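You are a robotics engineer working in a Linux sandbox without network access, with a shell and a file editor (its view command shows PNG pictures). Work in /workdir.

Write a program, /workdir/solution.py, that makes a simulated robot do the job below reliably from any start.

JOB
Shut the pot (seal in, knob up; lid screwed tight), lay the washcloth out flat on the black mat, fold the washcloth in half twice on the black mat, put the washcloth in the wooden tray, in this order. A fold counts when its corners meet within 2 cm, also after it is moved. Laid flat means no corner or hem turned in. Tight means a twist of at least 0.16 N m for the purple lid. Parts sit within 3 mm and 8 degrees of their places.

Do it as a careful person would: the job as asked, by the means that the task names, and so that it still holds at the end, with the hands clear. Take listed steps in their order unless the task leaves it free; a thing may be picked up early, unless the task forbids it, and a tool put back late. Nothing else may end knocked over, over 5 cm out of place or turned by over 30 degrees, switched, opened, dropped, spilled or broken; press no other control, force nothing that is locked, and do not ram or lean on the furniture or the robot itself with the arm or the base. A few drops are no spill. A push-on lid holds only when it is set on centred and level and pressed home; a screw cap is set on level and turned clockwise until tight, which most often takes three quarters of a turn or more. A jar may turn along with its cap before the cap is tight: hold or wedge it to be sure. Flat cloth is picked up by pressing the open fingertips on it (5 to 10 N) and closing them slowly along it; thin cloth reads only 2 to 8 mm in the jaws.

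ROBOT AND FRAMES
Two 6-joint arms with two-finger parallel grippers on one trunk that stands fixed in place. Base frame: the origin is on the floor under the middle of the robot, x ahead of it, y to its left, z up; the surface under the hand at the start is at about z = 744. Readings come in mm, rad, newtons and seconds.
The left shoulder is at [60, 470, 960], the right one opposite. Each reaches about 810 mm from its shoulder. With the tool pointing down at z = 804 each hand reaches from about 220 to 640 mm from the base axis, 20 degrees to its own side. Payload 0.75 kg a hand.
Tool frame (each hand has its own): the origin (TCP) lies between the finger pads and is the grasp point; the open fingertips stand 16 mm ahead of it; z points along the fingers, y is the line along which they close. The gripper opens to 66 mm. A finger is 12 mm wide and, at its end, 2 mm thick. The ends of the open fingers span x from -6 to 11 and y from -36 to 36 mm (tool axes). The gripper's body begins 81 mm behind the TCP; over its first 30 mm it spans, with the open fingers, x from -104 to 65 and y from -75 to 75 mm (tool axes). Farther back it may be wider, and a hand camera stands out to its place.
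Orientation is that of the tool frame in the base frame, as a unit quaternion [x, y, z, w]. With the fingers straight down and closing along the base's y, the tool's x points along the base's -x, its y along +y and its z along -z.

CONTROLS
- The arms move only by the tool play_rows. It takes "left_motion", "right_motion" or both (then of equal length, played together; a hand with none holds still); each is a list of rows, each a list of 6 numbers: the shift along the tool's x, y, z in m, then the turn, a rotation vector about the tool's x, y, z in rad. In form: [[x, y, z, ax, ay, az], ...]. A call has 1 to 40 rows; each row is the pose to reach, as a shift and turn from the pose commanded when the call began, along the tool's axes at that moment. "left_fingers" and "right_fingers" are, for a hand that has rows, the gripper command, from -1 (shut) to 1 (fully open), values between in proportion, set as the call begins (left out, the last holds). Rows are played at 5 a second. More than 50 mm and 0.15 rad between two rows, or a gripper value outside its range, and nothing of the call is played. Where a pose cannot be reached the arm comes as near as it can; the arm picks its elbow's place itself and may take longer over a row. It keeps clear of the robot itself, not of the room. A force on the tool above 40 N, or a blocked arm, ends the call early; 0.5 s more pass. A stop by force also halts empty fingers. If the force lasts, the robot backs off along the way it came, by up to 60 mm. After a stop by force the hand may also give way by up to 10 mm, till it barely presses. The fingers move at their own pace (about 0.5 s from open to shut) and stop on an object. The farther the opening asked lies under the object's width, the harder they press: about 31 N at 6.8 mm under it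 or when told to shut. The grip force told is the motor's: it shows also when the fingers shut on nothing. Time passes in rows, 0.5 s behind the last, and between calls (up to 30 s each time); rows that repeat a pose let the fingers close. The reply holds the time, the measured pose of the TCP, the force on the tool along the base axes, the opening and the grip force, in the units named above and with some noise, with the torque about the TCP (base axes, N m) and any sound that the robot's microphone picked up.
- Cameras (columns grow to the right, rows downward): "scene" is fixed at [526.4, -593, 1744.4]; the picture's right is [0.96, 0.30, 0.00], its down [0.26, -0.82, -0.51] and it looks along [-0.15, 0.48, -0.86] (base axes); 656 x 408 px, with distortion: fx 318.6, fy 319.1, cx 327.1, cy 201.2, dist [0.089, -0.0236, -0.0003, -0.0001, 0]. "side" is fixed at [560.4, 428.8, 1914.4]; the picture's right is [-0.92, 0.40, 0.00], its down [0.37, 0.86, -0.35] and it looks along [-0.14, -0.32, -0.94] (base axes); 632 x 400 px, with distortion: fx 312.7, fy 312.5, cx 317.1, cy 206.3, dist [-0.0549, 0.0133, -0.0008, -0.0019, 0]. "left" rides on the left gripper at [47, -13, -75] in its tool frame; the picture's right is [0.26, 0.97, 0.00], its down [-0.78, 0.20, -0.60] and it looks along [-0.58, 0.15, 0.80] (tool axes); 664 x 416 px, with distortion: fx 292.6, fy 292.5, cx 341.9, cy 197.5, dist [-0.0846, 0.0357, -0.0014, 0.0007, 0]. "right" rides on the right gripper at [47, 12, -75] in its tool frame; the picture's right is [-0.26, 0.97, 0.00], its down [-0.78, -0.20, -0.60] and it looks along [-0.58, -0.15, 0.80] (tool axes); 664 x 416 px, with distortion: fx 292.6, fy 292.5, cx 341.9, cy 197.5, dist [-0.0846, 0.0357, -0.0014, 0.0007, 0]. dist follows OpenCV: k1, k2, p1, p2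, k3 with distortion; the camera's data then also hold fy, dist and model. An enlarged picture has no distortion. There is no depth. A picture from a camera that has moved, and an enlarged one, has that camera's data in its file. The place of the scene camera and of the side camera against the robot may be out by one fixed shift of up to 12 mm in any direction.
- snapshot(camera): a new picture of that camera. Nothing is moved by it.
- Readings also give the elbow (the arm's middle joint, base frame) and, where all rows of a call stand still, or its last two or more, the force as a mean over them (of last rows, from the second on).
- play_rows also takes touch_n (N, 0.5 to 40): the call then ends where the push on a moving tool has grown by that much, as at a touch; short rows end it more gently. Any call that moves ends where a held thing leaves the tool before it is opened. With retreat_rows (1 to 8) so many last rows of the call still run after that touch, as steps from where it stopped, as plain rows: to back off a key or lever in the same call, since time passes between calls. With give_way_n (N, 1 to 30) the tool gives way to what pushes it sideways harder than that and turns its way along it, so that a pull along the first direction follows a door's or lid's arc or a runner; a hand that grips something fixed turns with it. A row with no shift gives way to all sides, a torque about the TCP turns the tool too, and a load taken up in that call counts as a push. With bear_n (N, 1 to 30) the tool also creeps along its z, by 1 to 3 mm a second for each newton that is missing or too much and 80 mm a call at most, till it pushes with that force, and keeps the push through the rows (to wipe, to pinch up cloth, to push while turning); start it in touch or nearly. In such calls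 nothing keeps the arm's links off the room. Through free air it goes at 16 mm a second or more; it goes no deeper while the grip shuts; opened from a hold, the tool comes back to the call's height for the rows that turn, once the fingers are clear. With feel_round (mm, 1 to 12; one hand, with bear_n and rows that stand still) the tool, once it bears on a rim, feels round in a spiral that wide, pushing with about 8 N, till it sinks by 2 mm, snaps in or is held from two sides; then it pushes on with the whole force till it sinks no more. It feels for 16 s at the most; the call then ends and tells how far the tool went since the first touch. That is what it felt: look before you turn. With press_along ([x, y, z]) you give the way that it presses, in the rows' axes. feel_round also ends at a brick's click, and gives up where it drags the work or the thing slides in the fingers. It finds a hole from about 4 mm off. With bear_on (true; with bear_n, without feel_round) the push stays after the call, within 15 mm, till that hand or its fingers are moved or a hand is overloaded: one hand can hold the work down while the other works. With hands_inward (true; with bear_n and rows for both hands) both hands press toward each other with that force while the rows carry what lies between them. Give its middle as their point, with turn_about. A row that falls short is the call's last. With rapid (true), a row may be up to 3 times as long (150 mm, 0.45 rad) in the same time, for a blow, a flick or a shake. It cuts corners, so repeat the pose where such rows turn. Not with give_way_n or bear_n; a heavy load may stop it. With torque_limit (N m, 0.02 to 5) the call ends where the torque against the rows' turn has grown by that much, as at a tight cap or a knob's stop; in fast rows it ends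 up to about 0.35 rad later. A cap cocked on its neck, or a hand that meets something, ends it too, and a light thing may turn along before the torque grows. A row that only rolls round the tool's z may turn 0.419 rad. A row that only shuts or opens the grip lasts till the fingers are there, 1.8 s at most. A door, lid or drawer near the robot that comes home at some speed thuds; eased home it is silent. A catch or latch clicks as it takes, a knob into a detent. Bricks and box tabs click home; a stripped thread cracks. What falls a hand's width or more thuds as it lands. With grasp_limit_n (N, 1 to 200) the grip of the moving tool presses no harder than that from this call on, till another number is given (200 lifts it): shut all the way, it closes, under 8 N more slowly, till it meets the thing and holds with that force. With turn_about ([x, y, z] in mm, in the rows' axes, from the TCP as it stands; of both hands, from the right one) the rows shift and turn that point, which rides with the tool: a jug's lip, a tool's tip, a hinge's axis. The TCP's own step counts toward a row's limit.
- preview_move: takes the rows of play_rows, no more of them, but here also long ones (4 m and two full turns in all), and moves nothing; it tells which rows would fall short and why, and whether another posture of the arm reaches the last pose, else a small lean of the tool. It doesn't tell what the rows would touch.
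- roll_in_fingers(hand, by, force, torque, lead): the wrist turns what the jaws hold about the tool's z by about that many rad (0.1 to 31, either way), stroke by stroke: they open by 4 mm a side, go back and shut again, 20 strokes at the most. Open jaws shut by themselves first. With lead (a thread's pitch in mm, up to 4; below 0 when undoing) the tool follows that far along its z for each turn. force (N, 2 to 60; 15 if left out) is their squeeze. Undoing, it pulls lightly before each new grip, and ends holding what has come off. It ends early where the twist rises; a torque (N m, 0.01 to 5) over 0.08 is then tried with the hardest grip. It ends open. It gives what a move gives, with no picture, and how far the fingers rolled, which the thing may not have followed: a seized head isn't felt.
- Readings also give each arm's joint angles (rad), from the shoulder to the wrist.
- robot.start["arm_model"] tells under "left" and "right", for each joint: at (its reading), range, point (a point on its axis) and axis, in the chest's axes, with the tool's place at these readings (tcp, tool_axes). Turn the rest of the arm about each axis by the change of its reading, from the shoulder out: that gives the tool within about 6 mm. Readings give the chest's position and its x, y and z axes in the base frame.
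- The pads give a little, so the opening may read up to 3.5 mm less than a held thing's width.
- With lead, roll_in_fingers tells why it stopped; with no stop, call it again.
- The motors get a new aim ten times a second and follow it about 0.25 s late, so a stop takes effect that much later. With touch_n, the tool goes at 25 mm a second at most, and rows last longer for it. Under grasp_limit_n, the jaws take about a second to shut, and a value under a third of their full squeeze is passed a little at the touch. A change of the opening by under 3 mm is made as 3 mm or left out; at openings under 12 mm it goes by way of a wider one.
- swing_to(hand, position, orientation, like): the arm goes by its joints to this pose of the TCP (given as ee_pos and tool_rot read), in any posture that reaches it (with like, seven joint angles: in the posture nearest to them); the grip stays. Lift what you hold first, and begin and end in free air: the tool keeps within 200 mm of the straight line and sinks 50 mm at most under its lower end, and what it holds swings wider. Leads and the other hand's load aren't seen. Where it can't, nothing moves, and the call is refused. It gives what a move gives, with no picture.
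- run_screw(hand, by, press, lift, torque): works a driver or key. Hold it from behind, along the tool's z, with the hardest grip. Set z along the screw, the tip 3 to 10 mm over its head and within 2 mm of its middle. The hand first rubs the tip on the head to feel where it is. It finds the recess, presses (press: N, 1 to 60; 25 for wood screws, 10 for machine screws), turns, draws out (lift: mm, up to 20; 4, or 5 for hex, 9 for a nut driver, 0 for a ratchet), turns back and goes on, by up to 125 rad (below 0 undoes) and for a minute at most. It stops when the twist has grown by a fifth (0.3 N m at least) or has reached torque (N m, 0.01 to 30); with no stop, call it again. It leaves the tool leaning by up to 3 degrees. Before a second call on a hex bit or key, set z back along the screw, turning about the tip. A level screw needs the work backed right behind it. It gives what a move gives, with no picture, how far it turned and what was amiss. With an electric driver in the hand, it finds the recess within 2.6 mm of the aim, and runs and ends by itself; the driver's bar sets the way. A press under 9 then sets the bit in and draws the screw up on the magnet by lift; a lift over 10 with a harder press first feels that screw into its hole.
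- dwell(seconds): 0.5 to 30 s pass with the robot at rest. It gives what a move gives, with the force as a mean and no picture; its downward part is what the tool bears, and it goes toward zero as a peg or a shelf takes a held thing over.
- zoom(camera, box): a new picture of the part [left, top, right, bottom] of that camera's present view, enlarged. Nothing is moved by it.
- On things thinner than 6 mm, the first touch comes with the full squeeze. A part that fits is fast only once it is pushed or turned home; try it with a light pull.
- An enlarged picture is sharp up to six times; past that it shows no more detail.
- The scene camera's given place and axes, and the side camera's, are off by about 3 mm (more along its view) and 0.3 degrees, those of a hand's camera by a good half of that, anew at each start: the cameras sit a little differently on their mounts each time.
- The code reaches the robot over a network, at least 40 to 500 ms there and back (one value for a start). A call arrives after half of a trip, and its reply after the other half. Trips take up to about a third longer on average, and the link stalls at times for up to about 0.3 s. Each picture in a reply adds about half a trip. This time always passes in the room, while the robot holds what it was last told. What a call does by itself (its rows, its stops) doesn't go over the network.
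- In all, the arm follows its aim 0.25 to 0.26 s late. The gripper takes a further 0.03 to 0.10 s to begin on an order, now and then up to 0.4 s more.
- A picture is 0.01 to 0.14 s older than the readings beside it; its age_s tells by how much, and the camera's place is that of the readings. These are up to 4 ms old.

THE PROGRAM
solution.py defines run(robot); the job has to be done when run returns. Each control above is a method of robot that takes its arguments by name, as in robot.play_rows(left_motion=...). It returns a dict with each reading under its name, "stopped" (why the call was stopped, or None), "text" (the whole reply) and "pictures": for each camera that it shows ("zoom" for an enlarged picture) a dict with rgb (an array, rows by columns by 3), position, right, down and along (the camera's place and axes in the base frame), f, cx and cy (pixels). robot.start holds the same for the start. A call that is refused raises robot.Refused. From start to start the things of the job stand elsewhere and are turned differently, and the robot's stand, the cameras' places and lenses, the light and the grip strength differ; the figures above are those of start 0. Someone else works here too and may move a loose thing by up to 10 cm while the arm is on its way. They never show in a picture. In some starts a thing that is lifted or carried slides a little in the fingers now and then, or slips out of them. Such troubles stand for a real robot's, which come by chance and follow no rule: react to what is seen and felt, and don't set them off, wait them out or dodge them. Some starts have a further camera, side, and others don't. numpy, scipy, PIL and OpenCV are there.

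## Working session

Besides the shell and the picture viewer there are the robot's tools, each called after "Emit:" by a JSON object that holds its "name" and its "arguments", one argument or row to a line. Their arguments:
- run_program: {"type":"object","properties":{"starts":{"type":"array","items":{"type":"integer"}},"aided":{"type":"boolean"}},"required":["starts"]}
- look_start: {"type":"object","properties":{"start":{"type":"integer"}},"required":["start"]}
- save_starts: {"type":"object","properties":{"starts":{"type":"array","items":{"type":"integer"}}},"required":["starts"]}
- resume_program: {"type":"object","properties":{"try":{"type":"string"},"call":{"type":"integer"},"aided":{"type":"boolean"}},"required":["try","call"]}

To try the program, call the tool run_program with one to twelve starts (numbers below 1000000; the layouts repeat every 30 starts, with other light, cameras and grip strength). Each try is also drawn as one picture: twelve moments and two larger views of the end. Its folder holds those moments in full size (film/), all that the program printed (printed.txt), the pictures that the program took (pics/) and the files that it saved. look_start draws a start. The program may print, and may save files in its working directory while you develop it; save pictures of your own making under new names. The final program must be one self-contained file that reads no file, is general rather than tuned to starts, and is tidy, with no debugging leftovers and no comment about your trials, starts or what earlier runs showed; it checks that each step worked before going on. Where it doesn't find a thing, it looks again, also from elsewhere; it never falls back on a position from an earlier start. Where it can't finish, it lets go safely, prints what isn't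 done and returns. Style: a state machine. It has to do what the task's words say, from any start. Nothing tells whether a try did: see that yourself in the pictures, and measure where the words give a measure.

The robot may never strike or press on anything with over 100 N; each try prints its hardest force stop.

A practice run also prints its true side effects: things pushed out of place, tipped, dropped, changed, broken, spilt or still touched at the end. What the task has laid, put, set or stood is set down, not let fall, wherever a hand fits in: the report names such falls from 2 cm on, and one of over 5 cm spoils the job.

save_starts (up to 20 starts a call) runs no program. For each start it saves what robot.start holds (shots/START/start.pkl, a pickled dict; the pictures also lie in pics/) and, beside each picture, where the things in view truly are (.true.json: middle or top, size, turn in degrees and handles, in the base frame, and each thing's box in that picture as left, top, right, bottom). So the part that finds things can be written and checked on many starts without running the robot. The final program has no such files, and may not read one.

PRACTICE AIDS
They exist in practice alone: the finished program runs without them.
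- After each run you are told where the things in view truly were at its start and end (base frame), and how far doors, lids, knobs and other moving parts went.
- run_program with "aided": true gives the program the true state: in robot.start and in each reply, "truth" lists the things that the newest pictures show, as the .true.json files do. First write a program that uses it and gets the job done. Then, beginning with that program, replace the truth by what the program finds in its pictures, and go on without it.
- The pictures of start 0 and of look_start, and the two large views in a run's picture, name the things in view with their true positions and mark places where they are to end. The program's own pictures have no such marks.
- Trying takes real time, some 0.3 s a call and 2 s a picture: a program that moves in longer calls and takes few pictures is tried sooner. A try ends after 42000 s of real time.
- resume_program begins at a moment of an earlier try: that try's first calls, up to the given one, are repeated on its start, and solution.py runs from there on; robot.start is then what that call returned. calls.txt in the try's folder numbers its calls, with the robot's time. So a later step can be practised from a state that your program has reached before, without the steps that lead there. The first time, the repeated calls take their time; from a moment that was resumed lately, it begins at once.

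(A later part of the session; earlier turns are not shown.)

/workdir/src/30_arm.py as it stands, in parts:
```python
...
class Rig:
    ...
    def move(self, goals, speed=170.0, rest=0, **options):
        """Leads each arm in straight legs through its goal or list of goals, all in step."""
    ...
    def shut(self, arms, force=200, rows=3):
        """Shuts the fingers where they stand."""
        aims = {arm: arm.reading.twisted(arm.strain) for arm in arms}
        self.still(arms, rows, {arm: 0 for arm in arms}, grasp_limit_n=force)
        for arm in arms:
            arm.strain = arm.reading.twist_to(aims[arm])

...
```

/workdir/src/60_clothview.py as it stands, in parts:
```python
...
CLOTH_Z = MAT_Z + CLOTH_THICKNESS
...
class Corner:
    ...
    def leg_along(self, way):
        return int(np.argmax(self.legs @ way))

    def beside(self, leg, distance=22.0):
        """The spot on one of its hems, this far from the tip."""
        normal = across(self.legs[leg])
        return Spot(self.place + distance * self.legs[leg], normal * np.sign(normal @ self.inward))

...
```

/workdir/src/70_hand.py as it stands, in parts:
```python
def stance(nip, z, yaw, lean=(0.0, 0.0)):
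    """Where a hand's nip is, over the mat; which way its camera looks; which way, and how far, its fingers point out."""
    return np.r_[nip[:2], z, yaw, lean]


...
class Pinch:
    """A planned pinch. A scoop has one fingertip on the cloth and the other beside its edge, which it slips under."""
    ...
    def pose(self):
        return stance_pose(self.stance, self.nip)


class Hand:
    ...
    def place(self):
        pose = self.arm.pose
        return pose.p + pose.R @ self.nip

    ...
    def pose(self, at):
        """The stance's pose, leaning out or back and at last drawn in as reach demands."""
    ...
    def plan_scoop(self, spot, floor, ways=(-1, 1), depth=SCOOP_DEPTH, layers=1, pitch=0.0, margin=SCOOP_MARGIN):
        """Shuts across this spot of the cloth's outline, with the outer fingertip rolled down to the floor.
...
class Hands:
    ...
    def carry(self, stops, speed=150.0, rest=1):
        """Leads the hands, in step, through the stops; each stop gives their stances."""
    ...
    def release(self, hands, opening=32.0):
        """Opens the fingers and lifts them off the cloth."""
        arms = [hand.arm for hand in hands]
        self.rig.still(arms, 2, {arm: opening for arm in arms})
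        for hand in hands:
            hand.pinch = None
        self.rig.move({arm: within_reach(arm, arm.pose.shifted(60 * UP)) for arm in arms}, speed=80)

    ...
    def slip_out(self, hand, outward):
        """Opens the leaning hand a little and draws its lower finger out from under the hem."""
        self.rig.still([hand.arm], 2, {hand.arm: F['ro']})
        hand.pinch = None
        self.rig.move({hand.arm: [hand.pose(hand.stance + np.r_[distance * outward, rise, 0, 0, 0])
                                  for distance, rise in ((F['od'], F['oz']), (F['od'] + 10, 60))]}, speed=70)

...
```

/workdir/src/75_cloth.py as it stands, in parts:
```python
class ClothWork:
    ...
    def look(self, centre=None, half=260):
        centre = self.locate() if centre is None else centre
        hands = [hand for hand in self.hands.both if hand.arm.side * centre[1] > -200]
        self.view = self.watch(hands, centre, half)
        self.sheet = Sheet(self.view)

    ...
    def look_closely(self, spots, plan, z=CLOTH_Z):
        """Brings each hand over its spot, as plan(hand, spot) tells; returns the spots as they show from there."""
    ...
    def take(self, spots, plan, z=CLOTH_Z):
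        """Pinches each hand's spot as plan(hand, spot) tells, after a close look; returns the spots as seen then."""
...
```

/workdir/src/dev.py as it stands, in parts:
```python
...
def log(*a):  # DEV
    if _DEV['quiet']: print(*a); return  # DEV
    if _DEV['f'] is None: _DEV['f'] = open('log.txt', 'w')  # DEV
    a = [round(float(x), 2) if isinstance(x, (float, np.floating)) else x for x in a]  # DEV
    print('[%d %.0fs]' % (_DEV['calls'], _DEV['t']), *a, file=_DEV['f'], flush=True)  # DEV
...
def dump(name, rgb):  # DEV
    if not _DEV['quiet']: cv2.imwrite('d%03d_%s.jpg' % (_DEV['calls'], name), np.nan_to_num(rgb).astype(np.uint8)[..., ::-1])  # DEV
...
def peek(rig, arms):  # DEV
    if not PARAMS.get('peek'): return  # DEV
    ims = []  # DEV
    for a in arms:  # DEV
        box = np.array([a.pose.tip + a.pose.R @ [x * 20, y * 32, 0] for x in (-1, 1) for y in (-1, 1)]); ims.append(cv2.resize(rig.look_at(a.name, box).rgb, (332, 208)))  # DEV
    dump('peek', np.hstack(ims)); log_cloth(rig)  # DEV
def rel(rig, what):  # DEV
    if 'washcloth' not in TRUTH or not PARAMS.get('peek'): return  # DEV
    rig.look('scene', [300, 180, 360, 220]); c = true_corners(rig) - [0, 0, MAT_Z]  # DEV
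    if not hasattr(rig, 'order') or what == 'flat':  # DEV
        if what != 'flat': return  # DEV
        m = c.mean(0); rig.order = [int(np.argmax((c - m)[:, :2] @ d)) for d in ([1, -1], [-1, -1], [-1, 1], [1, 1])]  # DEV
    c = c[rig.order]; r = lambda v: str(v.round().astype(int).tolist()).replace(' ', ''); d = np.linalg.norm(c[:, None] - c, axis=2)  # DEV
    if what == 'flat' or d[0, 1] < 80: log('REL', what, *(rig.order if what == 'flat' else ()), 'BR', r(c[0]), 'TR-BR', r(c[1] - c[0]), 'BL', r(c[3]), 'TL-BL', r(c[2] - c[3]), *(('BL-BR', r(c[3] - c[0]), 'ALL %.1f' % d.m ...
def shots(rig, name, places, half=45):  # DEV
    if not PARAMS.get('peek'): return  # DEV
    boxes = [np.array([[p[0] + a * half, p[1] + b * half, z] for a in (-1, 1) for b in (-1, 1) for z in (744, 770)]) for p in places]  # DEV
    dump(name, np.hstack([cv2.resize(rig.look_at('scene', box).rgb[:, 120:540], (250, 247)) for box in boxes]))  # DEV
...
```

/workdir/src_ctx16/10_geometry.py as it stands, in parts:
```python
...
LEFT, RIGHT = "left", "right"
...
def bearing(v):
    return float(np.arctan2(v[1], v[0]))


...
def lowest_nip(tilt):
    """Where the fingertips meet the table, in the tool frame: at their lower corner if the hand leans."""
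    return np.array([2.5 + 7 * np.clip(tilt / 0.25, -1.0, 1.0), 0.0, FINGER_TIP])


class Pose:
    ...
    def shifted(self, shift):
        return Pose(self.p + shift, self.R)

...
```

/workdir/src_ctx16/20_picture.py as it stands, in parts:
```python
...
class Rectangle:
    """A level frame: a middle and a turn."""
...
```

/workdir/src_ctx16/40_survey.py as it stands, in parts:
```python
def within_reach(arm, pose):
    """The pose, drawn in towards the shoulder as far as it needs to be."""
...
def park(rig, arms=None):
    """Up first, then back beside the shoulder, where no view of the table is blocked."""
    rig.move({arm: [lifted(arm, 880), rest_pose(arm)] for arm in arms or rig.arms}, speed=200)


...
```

Emit:
{"name": "resume_program", "arguments": {
  "try": "162_start12",
  "call": 300,
  "aided": true
}}

```text
start 12: the program ran to its end; ended at 552 s after 40 calls; force stops 0; side effects: none; picture: runs/163_start12/film.png
truly, at the start (base frame, mm): body butter pot middle [391.0, 278.0, 766.0], turned 90.0 degrees; white seal middle [386.0, 436.0, 746.0], turned -82.0 degrees; purple lid middle [470.0, 508.0, 750.0], turned -61.0 degrees; washcloth middle [575.0, 326.0, 755.0], its own corners [[622.0, 331.0, 745.0], [620.0, 248.0, 741.0], [535.0, 310.0, 741.0], [547.0, 486.0, 742.0]], 36% lying open; black mat top [540.0, 0.0, 744.0], turned -90.0 degrees; cloth tray top [584.0, -380.0, 746.0], turned -85.0 degrees
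truly, at the end (base frame, mm): body butter pot middle [391.0, 278.0, 766.0], turned 90.0 degrees; white seal middle [386.0, 436.0, 746.0], turned -82.0 degrees; purple lid middle [470.0, 508.0, 750.0], turned -61.0 degrees; washcloth middle [540.0, -372.0, 750.0], its own corners [[593.0, -303.0, 751.0], [599.0, -281.0, 753.0], [601.0, -285.0, 747.0], [594.0, -307.0, 755.0]], 29% lying open; black mat top [540.0, 0.0, 744.0], turned -90.0 degrees; cloth tray top [584.0, -380.0, 746.0], turned -85.0 degrees
```

Emit:
{"name": "resume_program", "arguments": {
  "try": "162_start12",
  "call": 300,
  "aided": true
}}

```text
start 12: the program ran to its end; ended at 544 s after 36 calls; force stops 0; side effects: none; picture: runs/164_start12/film.png
truly, at the start (base frame, mm): body butter pot middle [391.0, 278.0, 766.0], turned 90.0 degrees; white seal middle [386.0, 436.0, 746.0], turned -82.0 degrees; purple lid middle [470.0, 508.0, 750.0], turned -61.0 degrees; washcloth middle [575.0, 326.0, 755.0], its own corners [[622.0, 331.0, 745.0], [620.0, 248.0, 741.0], [535.0, 310.0, 741.0], [547.0, 486.0, 742.0]], 36% lying open; black mat top [540.0, 0.0, 744.0], turned -90.0 degrees; cloth tray top [584.0, -380.0, 746.0], turned -85.0 degrees
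truly, at the end (base frame, mm): body butter pot middle [391.0, 278.0, 766.0], turned 90.0 degrees; white seal middle [386.0, 436.0, 746.0], turned -82.0 degrees; purple lid middle [470.0, 508.0, 750.0], turned -61.0 degrees; washcloth middle [528.0, -366.0, 750.0], its own corners [[572.0, -279.0, 751.0], [577.0, -274.0, 750.0], [580.0, -277.0, 747.0], [569.0, -300.0, 755.0]], 27% lying open; black mat top [540.0, 0.0, 744.0], turned -90.0 degrees; cloth tray top [584.0, -380.0, 746.0], turned -85.0 degrees
```

```bash
cd /workdir; G='REL\|shut\|closed\|landed\|VAR\|stopp\|TROU' ./sh 0.8 'peek|stowed' 163 164
```

```text
== runs/163_start12/
[300 503s] VAR 0 {}
[301 503s] REL start BR [484,77,1] TR-BR [-4,9,2] BL [480,79,10] TL-BL [-2,3,-6] BL-BR [-4,2,9] ALL 10.0 xy 9.8
[309 518s]   landed [ 0.4 -0.4  1. ] [-0.8 -1.1  8.8]
[312 520s]   closed 26.4 [ 2.  -1.4  2. ] [0.9 0.5 2.5]
[315 523s]   closed 17.5 [ 4.6 -4.2  1.9] [ 2.  -0.5  6.1]
[318 526s]   closed 12.5 [1.  1.6 2.6] [ 0.4 -0.8  2.3]
[320 533s]   shut 6.2 [1.3 1.2 2.4] [-0.6 -1.1  2.7]
[322 533s] REL closed BR [484,77,1] TR-BR [-4,9,4] BL [483,70,11] TL-BL [-3,6,-7] BL-BR [-1,-7,10] ALL 17.3 xy 16.3
[324 535s] REL dragged BR [492,44,1] TR-BR [-2,5,5] BL [488,20,9] TL-BL [-4,7,-4] BL-BR [-4,-24,8] ALL 29.2 xy 29.1
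[326 541s] REL in tray BR [592,-277,3] TR-BR [-2,4,6] BL [585,-300,11] TL-BL [-1,5,-4] BL-BR [-7,-23,8] ALL 27.5 xy 27.5
[335 550s] REL stowed BR [592,-277,3] TR-BR [-2,4,6] BL [585,-299,11] TL-BL [-1,4,-4] BL-BR [-7,-22,8] ALL 26.6 xy 26.5
[339 550s] TROUBLE the folds have come apart
[340 550s] REL end BR [592,-277,3] TR-BR [-2,4,6] BL [585,-299,11] TL-BL [-1,4,-4] BL-BR [-7,-22,8] ALL 26.6 xy 26.5
== runs/164_start12/
[300 503s] VAR 1 {'cd': 19, 'gaps': (27, 18, 11)}
[301 503s] REL start BR [484,77,1] TR-BR [-4,9,2] BL [480,79,10] TL-BL [-2,3,-6] BL-BR [-4,2,9] ALL 10.0 xy 9.8
[309 518s]   landed [ 0.8 -0.   1.3] [-0.1 -0.4 10.5]
[312 520s]   closed 18.2 [ 2.4 -3.1  2.3] [-1.2 -1.6  3.4]
[315 523s]   closed 10.6 [ 5.3 -1.8  2.5] [ 1.  -1.7  6.9]
[317 525s]   shut 6.2 [ 5.9 -1.5  4.2] [ 0.7 -1.7  7.7]
[319 525s] REL closed BR [484,77,1] TR-BR [-3,8,3] BL [476,68,10] TL-BL [3,11,-5] BL-BR [-8,-9,9] ALL 18.7 xy 17.7
[321 527s] REL dragged BR [486,45,1] TR-BR [-3,4,3] BL [472,21,10] TL-BL [9,20,-5] BL-BR [-14,-24,9] ALL 30.7 xy 30.1
[323 533s] REL in tray BR [571,-269,3] TR-BR [-3,3,3] BL [560,-293,11] TL-BL [3,22,-4] BL-BR [-11,-24,8] ALL 28.6 xy 28.2
[332 542s] REL stowed BR [571,-269,3] TR-BR [-3,3,3] BL [560,-292,11] TL-BL [3,21,-4] BL-BR [-11,-23,8] ALL 27.7 xy 27.2
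```

View /workdir/viz/a.png

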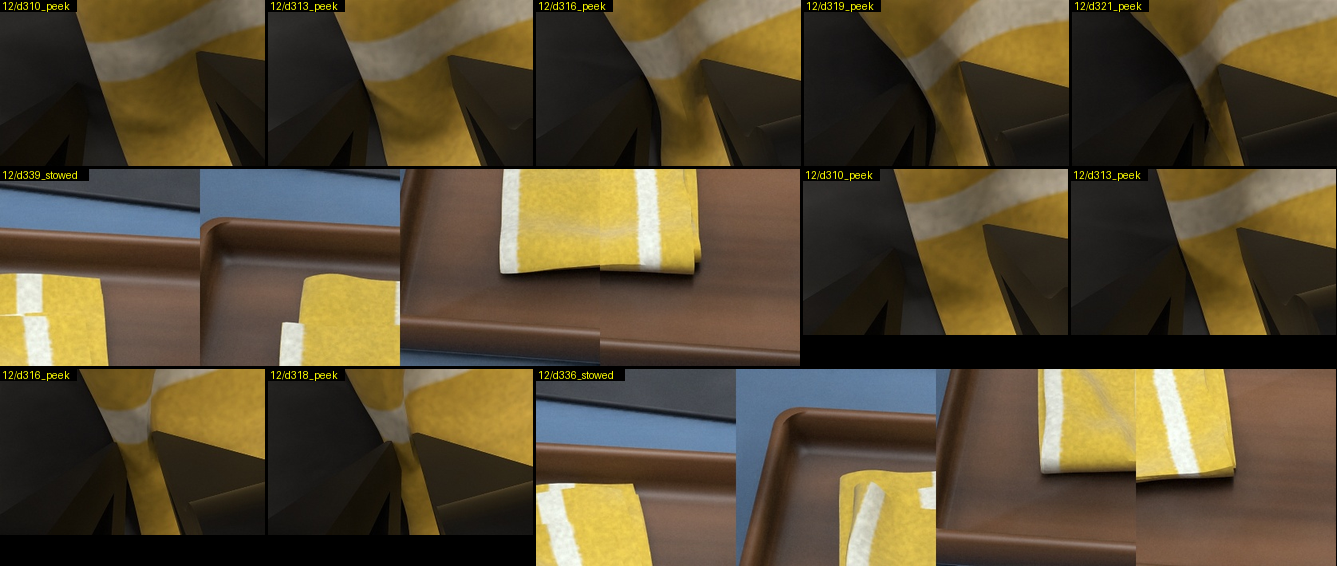

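```bash
cd /workdir
echo "['165', dict(cd=13,gaps=(22,15,11),cp=7,lead=2), dict(cd=10,gaps=(20,11),cp=7,lead=2,h=6)]" > queue.txt
```

```text
(no output)
```

Emit:
{"name": "resume_program", "arguments": {
  "try": "162_start12",
  "call": 300,
  "aided": true
}}

```text
start 12: the program ran to its end; ended at 527 s after 20 calls; force stops 0; side effects: none; picture: runs/165_start12/film.png
truly, at the start (base frame, mm): body butter pot middle [391.0, 278.0, 766.0], turned 90.0 degrees; white seal middle [386.0, 436.0, 746.0], turned -82.0 degrees; purple lid middle [470.0, 508.0, 750.0], turned -61.0 degrees; washcloth middle [575.0, 326.0, 755.0], its own corners [[622.0, 331.0, 745.0], [620.0, 248.0, 741.0], [535.0, 310.0, 741.0], [547.0, 486.0, 742.0]], 36% lying open; black mat top [540.0, 0.0, 744.0], turned -90.0 degrees; cloth tray top [584.0, -380.0, 746.0], turned -85.0 degrees
truly, at the end (base frame, mm): body butter pot middle [391.0, 278.0, 766.0], turned 90.0 degrees; white seal middle [386.0, 436.0, 746.0], turned -82.0 degrees; purple lid middle [470.0, 508.0, 750.0], turned -61.0 degrees; washcloth middle [442.0, -12.0, 748.0], its own corners [[487.0, 74.0, 748.0], [490.0, 77.0, 747.0], [493.0, 69.0, 745.0], [490.0, 69.0, 754.0]], 27% lying open; black mat top [540.0, 0.0, 744.0], turned -90.0 degrees; cloth tray top [584.0, -380.0, 746.0], turned -85.0 degrees; wooden tray middle [584.0, -380.0, 754.0], turned -85.0 degrees
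EXC
```

Emit:
{"name": "resume_program", "arguments": {
  "try": "162_start12",
  "call": 300,
  "aided": true
}}

```text
start 12: the program ran to its end; ended at 524 s after 17 calls; force stops 1, the hardest at 40 N; side effects: none; picture: runs/166_start12/film.png
truly, at the start (base frame, mm): body butter pot middle [391.0, 278.0, 766.0], turned 90.0 degrees; white seal middle [386.0, 436.0, 746.0], turned -82.0 degrees; purple lid middle [470.0, 508.0, 750.0], turned -61.0 degrees; washcloth middle [575.0, 326.0, 755.0], its own corners [[622.0, 331.0, 745.0], [620.0, 248.0, 741.0], [535.0, 310.0, 741.0], [547.0, 486.0, 742.0]], 36% lying open; black mat top [540.0, 0.0, 744.0], turned -90.0 degrees; cloth tray top [584.0, -380.0, 746.0], turned -85.0 degrees
truly, at the end (base frame, mm): body butter pot middle [391.0, 278.0, 766.0], turned 90.0 degrees; white seal middle [386.0, 436.0, 746.0], turned -82.0 degrees; purple lid middle [470.0, 508.0, 750.0], turned -61.0 degrees; washcloth middle [442.0, -12.0, 748.0], its own corners [[487.0, 73.0, 748.0], [490.0, 77.0, 747.0], [493.0, 69.0, 745.0], [489.0, 71.0, 754.0]], 27% lying open; black mat top [540.0, 0.0, 744.0], turned -90.0 degrees; cloth tray top [584.0, -380.0, 746.0], turned -85.0 degrees; wooden tray middle [584.0, -380.0, 754.0], turned -85.0 degrees
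EXC
```

```bash
cd /workdir; G='REL\|shut\|closed\|landed\|VAR\|stopp\|TROU' ./sh 0.8 'peek|stowed' 165 166
```

```text
== runs/165_start12/
[300 503s] VAR 0 {'cd': 13, 'gaps': (22, 15, 11), 'cp': 7, 'lead': 2}
[301 503s] REL start BR [484,77,1] TR-BR [-4,9,2] BL [480,79,10] TL-BL [-2,3,-6] BL-BR [-4,2,9] ALL 10.0 xy 9.8
[309 518s]   landed [0.8 0.4 1.5] [-0.5 -0.5 10.2]
[312 520s]   closed 16.3 [ 2.6 -2.8  1.7] [-2.4 -3.1  5.8]
[315 523s]   closed 9.6 [1.8 1.3 1.7] [ 0.3 -1.5  4.4]
[317 525s]   shut 0.0 [1.6 1.4 1.1] [ 0.3 -0.6  2.5]
[319 525s] REL closed BR [484,77,1] TR-BR [-3,9,2] BL [481,77,10] TL-BL [-3,5,-6] BL-BR [-3,0,9] ALL 11.4 xy 9.5
    raise Trouble("the cloth slipped or the hand was stopped")
<run_path>.Trouble: the cloth slipped or the hand was stopped
== runs/166_start12/
[300 503s] VAR 1 {'cd': 10, 'gaps': (20, 11), 'cp': 7, 'lead': 2, 'h': 6}
[301 503s] REL start BR [484,77,1] TR-BR [-4,9,2] BL [480,79,10] TL-BL [-2,3,-6] BL-BR [-4,2,9] ALL 10.0 xy 9.8
[309 518s]   landed [ 2.4 -0.2  1.5] [0.7 0.4 9.9]
[312 521s]   closed 12.7 [ 4.9 -6.5  1.5] [ -7.4 -11.1  21.2]
[314 522s]    stopped: stopped in row 1 (right hand): the force on the tool passed its limit at 40 N (the readings are from after the stop); the commanded pose is now the measured one
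[314 522s]   shut 0.0 [ 5.7 -7.1 -1.1] [ -5.8 -10.   19.2]
[316 522s] REL closed BR [484,77,1] TR-BR [-3,8,2] BL [480,79,10] TL-BL [-2,2,-6] BL-BR [-4,2,9] ALL 10.0 xy 8.5
    raise Trouble("the cloth slipped or the hand was stopped")
<run_path>.Trouble: the cloth slipped or the hand was stopped
```

View /workdir/viz/a.png

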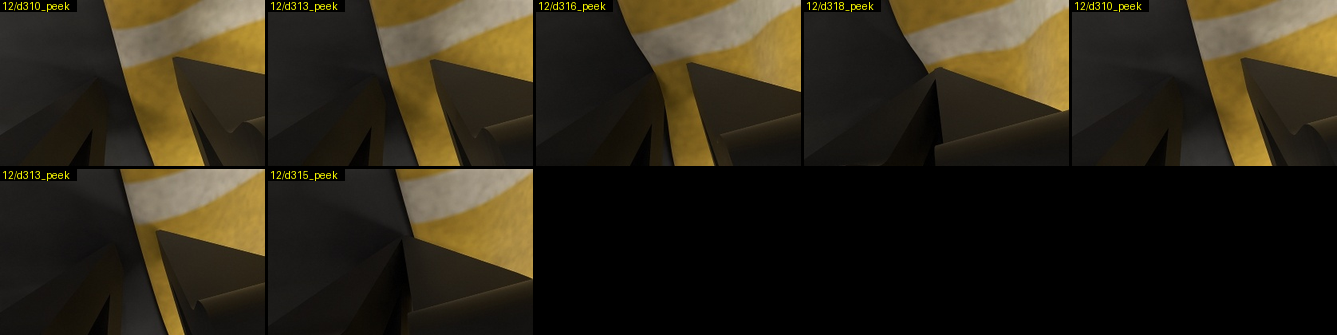

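```bash
cd /workdir
cat > exp/u2.py <<'E'
F.update(qa=20, qd=19, ql=3.0, qm=7, slack=15, last=100, qz=55, dep2=14)
def experiment(job):
    self = job.cloth; rig = job.rig
    hands, far, near, sheet = self.hands, self.left, self.right, self.sheet
    rel(rig, 'start')
    def plan(hand, corner):
        if hand is far:
            return hand.plan_scoop(corner.beside(corner.leg_along(self.NEARER)), 0.0, (1,))
        spot = corner.beside(corner.leg_along(self.RIGHTWARDS), F['qa'])
        return hand.plan_scoop(spot, 0.0, (1,), F['qd'] + 3 * self.misses, F['ql'], margin=F['qm'])
    corners = self.look_closely({far: sheet.far_left}, plan, CLOTH_Z + 3)
    far_pose = far.arm.pose
    rig.move({far.arm: within_reach(far.arm, far_pose.shifted([0, 60, 40]))})
    corners.update(self.take({near: sheet.near_left}, plan, CLOTH_Z + 1.5))
    rel(rig, 'scooped')
    span = corners[far].place - corners[near].place; end = Rectangle(corners[near].place, bearing(span))
    hand, holder = far, near
    def under(along, depth, opening, z=2.0):
        return stance(end.place([along, -depth - opening / 2 * np.cos(F['roll'])]), z + (opening / 2 + 2) * np.sin(F['roll']), end.yaw, -F['roll'] * end.axes[1])
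    arm, opening, last = hand.arm, F['w'], F['last']; hand.nip = lowest_nip(0.0); low = holder.stance
    hands.carry([{holder: stance(low[:2] + F['slack'] * end.axes[0], F['qz'], low[3], [F['hl'], F['hp']] @ end.axes)}], 80)
    rel(rig, 'raised')
    entry = [hand.pose(under(along, depth, opening, z)) for along, depth, z in ((F['ex'] + 40, -30, 50), (F['ex'], -15, 8), (F['ex'], -8, 2))]
    rig.move({arm: entry}, speed=120, rest=1, openings={arm: opening}); dump('own', np.hstack([rig.look(n).rgb for n in (LEFT, RIGHT)]))
    rig.move({arm: hand.pose(under(F['ex'], F['dep2'], opening))}, speed=40, rest=1); rel(rig, 'entered')
    holder.stance = np.r_[low[:2] + 2 * end.axes[0], 15, holder.stance[3:]]
    rig.move({arm: hand.pose(under(last, F['dep2'], opening)), holder.arm: holder.pose(holder.stance)}, speed=50, rest=1); rel(rig, 'ploughed'); peek(rig, [arm])
    for share in (2 / 3, 1 / 3):
        hand.stance = under(last, F['dep2'], share * opening)
        rig.move({arm: hand.pose(hand.stance)}, openings={arm: share * opening}, rest=1)
    rig.shut([arm], 30); hand.pinch = Pinch(hand.stance, opening, -end.axes[1]); log('  shut', arm.opening); peek(rig, [arm]); rel(rig, 'shut')
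    hands.release([holder], 24); park(rig, [holder.arm]); rel(rig, 'released')
    first = hand.stance
    hands.carry([{hand: first + np.r_[d * end.axes[1], z, 0, 0, 0]} for d, z in ((10, 15), (50, 40), (70, 40), (100, 10))], 80); rel(rig, 'dragged')
    hands.slip_out(hand, end.axes[1])
    self.look(sheet.middle + 100 * end.axes[1], 150); rel(rig, 'end'); shots(rig, 'stowed', self.sheet.places)
E
echo "['167', dict(), dict(last=122)]" > queue.txt; ./mk 'skip_pot=1,peek=1,checkpoints=1,queue=1' exp/u2.py
```

```text
(no output)
```

Emit:
{"name": "resume_program", "arguments": {
  "try": "162_start12",
  "call": 300,
  "aided": true
}}

```text
start 12: the program ran to its end; ended at 558 s after 43 calls; force stops 0; side effects: none; picture: runs/167_start12/film.png
truly, at the start (base frame, mm): body butter pot middle [391.0, 278.0, 766.0], turned 90.0 degrees; white seal middle [386.0, 436.0, 746.0], turned -82.0 degrees; purple lid middle [470.0, 508.0, 750.0], turned -61.0 degrees; washcloth middle [575.0, 326.0, 755.0], its own corners [[622.0, 331.0, 745.0], [620.0, 248.0, 741.0], [535.0, 310.0, 741.0], [547.0, 486.0, 742.0]], 36% lying open; black mat top [540.0, 0.0, 744.0], turned -90.0 degrees; cloth tray top [584.0, -380.0, 746.0], turned -85.0 degrees
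truly, at the end (base frame, mm): body butter pot middle [391.0, 278.0, 766.0], turned 90.0 degrees; white seal middle [386.0, 436.0, 746.0], turned -82.0 degrees; purple lid middle [470.0, 508.0, 750.0], turned -61.0 degrees; washcloth middle [416.0, 63.0, 748.0], its own corners [[440.0, 194.0, 745.0], [500.0, 84.0, 746.0], [494.0, 69.0, 745.0], [423.0, 193.0, 751.0]], 36% lying open; black mat top [540.0, 0.0, 744.0], turned -90.0 degrees; cloth tray top [584.0, -380.0, 746.0], turned -85.0 degrees
```

```bash
cd /workdir; G='REL\|shut\|closed\|landed\|VAR\|stopp\|TROU\|Err' ./sh 0.8 'view|own|peek|stowed' 167
```

```text
== runs/167_start12/
[300 503s] VAR 0 {}
[301 503s] REL start BR [484,77,1] TR-BR [-4,9,2] BL [480,79,10] TL-BL [-2,3,-6] BL-BR [-4,2,9] ALL 10.0 xy 9.8
[308 516s]   landed right [350.4  28.4   2.8] off [4.3 2.9 0.7] yaw 101.31 lean [9.7 1.9] roll 8.77 [ -9.6 -14.   14.6]
[309 518s]   shut right 5.0 moved [4.1 9.9 3.5] roll 9.74 [-5.5 -4.4 13.9]
[311 518s] REL scooped BR [484,77,1] TR-BR [-3,9,1] BL [468,84,10] TL-BL [9,-1,-6] BL-BR [-16,7,9] ALL 19.6 xy 17.5
[313 521s] REL raised BR [484,77,1] TR-BR [-2,8,2] BL [458,88,10] TL-BL [24,0,-6] BL-BR [-26,11,9] ALL 29.6 xy 28.2
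[318 526s] REL entered BR [484,77,1] TR-BR [-2,8,2] BL [458,86,10] TL-BL [24,1,-6] BL-BR [-26,9,9] ALL 28.9 xy 27.5
[320 528s] REL ploughed BR [485,77,1] TR-BR [-1,4,6] BL [451,78,49] TL-BL [14,13,-9] BL-BR [-34,1,48] ALL 58.8 xy 34.0
[324 537s]   shut 2.6
[326 537s] REL shut BR [485,77,1] TR-BR [15,6,2] BL [450,85,46] TL-BL [18,9,-8] BL-BR [-35,8,45] ALL 66.0 xy 50.0
[330 545s] REL released BR [485,77,1] TR-BR [15,6,2] BL [450,85,46] TL-BL [18,9,-8] BL-BR [-35,8,45] ALL 66.0 xy 50.0
[332 548s] REL dragged BR [485,77,1] TR-BR [6,15,0] BL [415,179,49] TL-BL [18,6,-7]
[339 555s] REL end BR [485,77,1] TR-BR [6,15,1] BL [414,201,7] TL-BL [17,1,-6]
```

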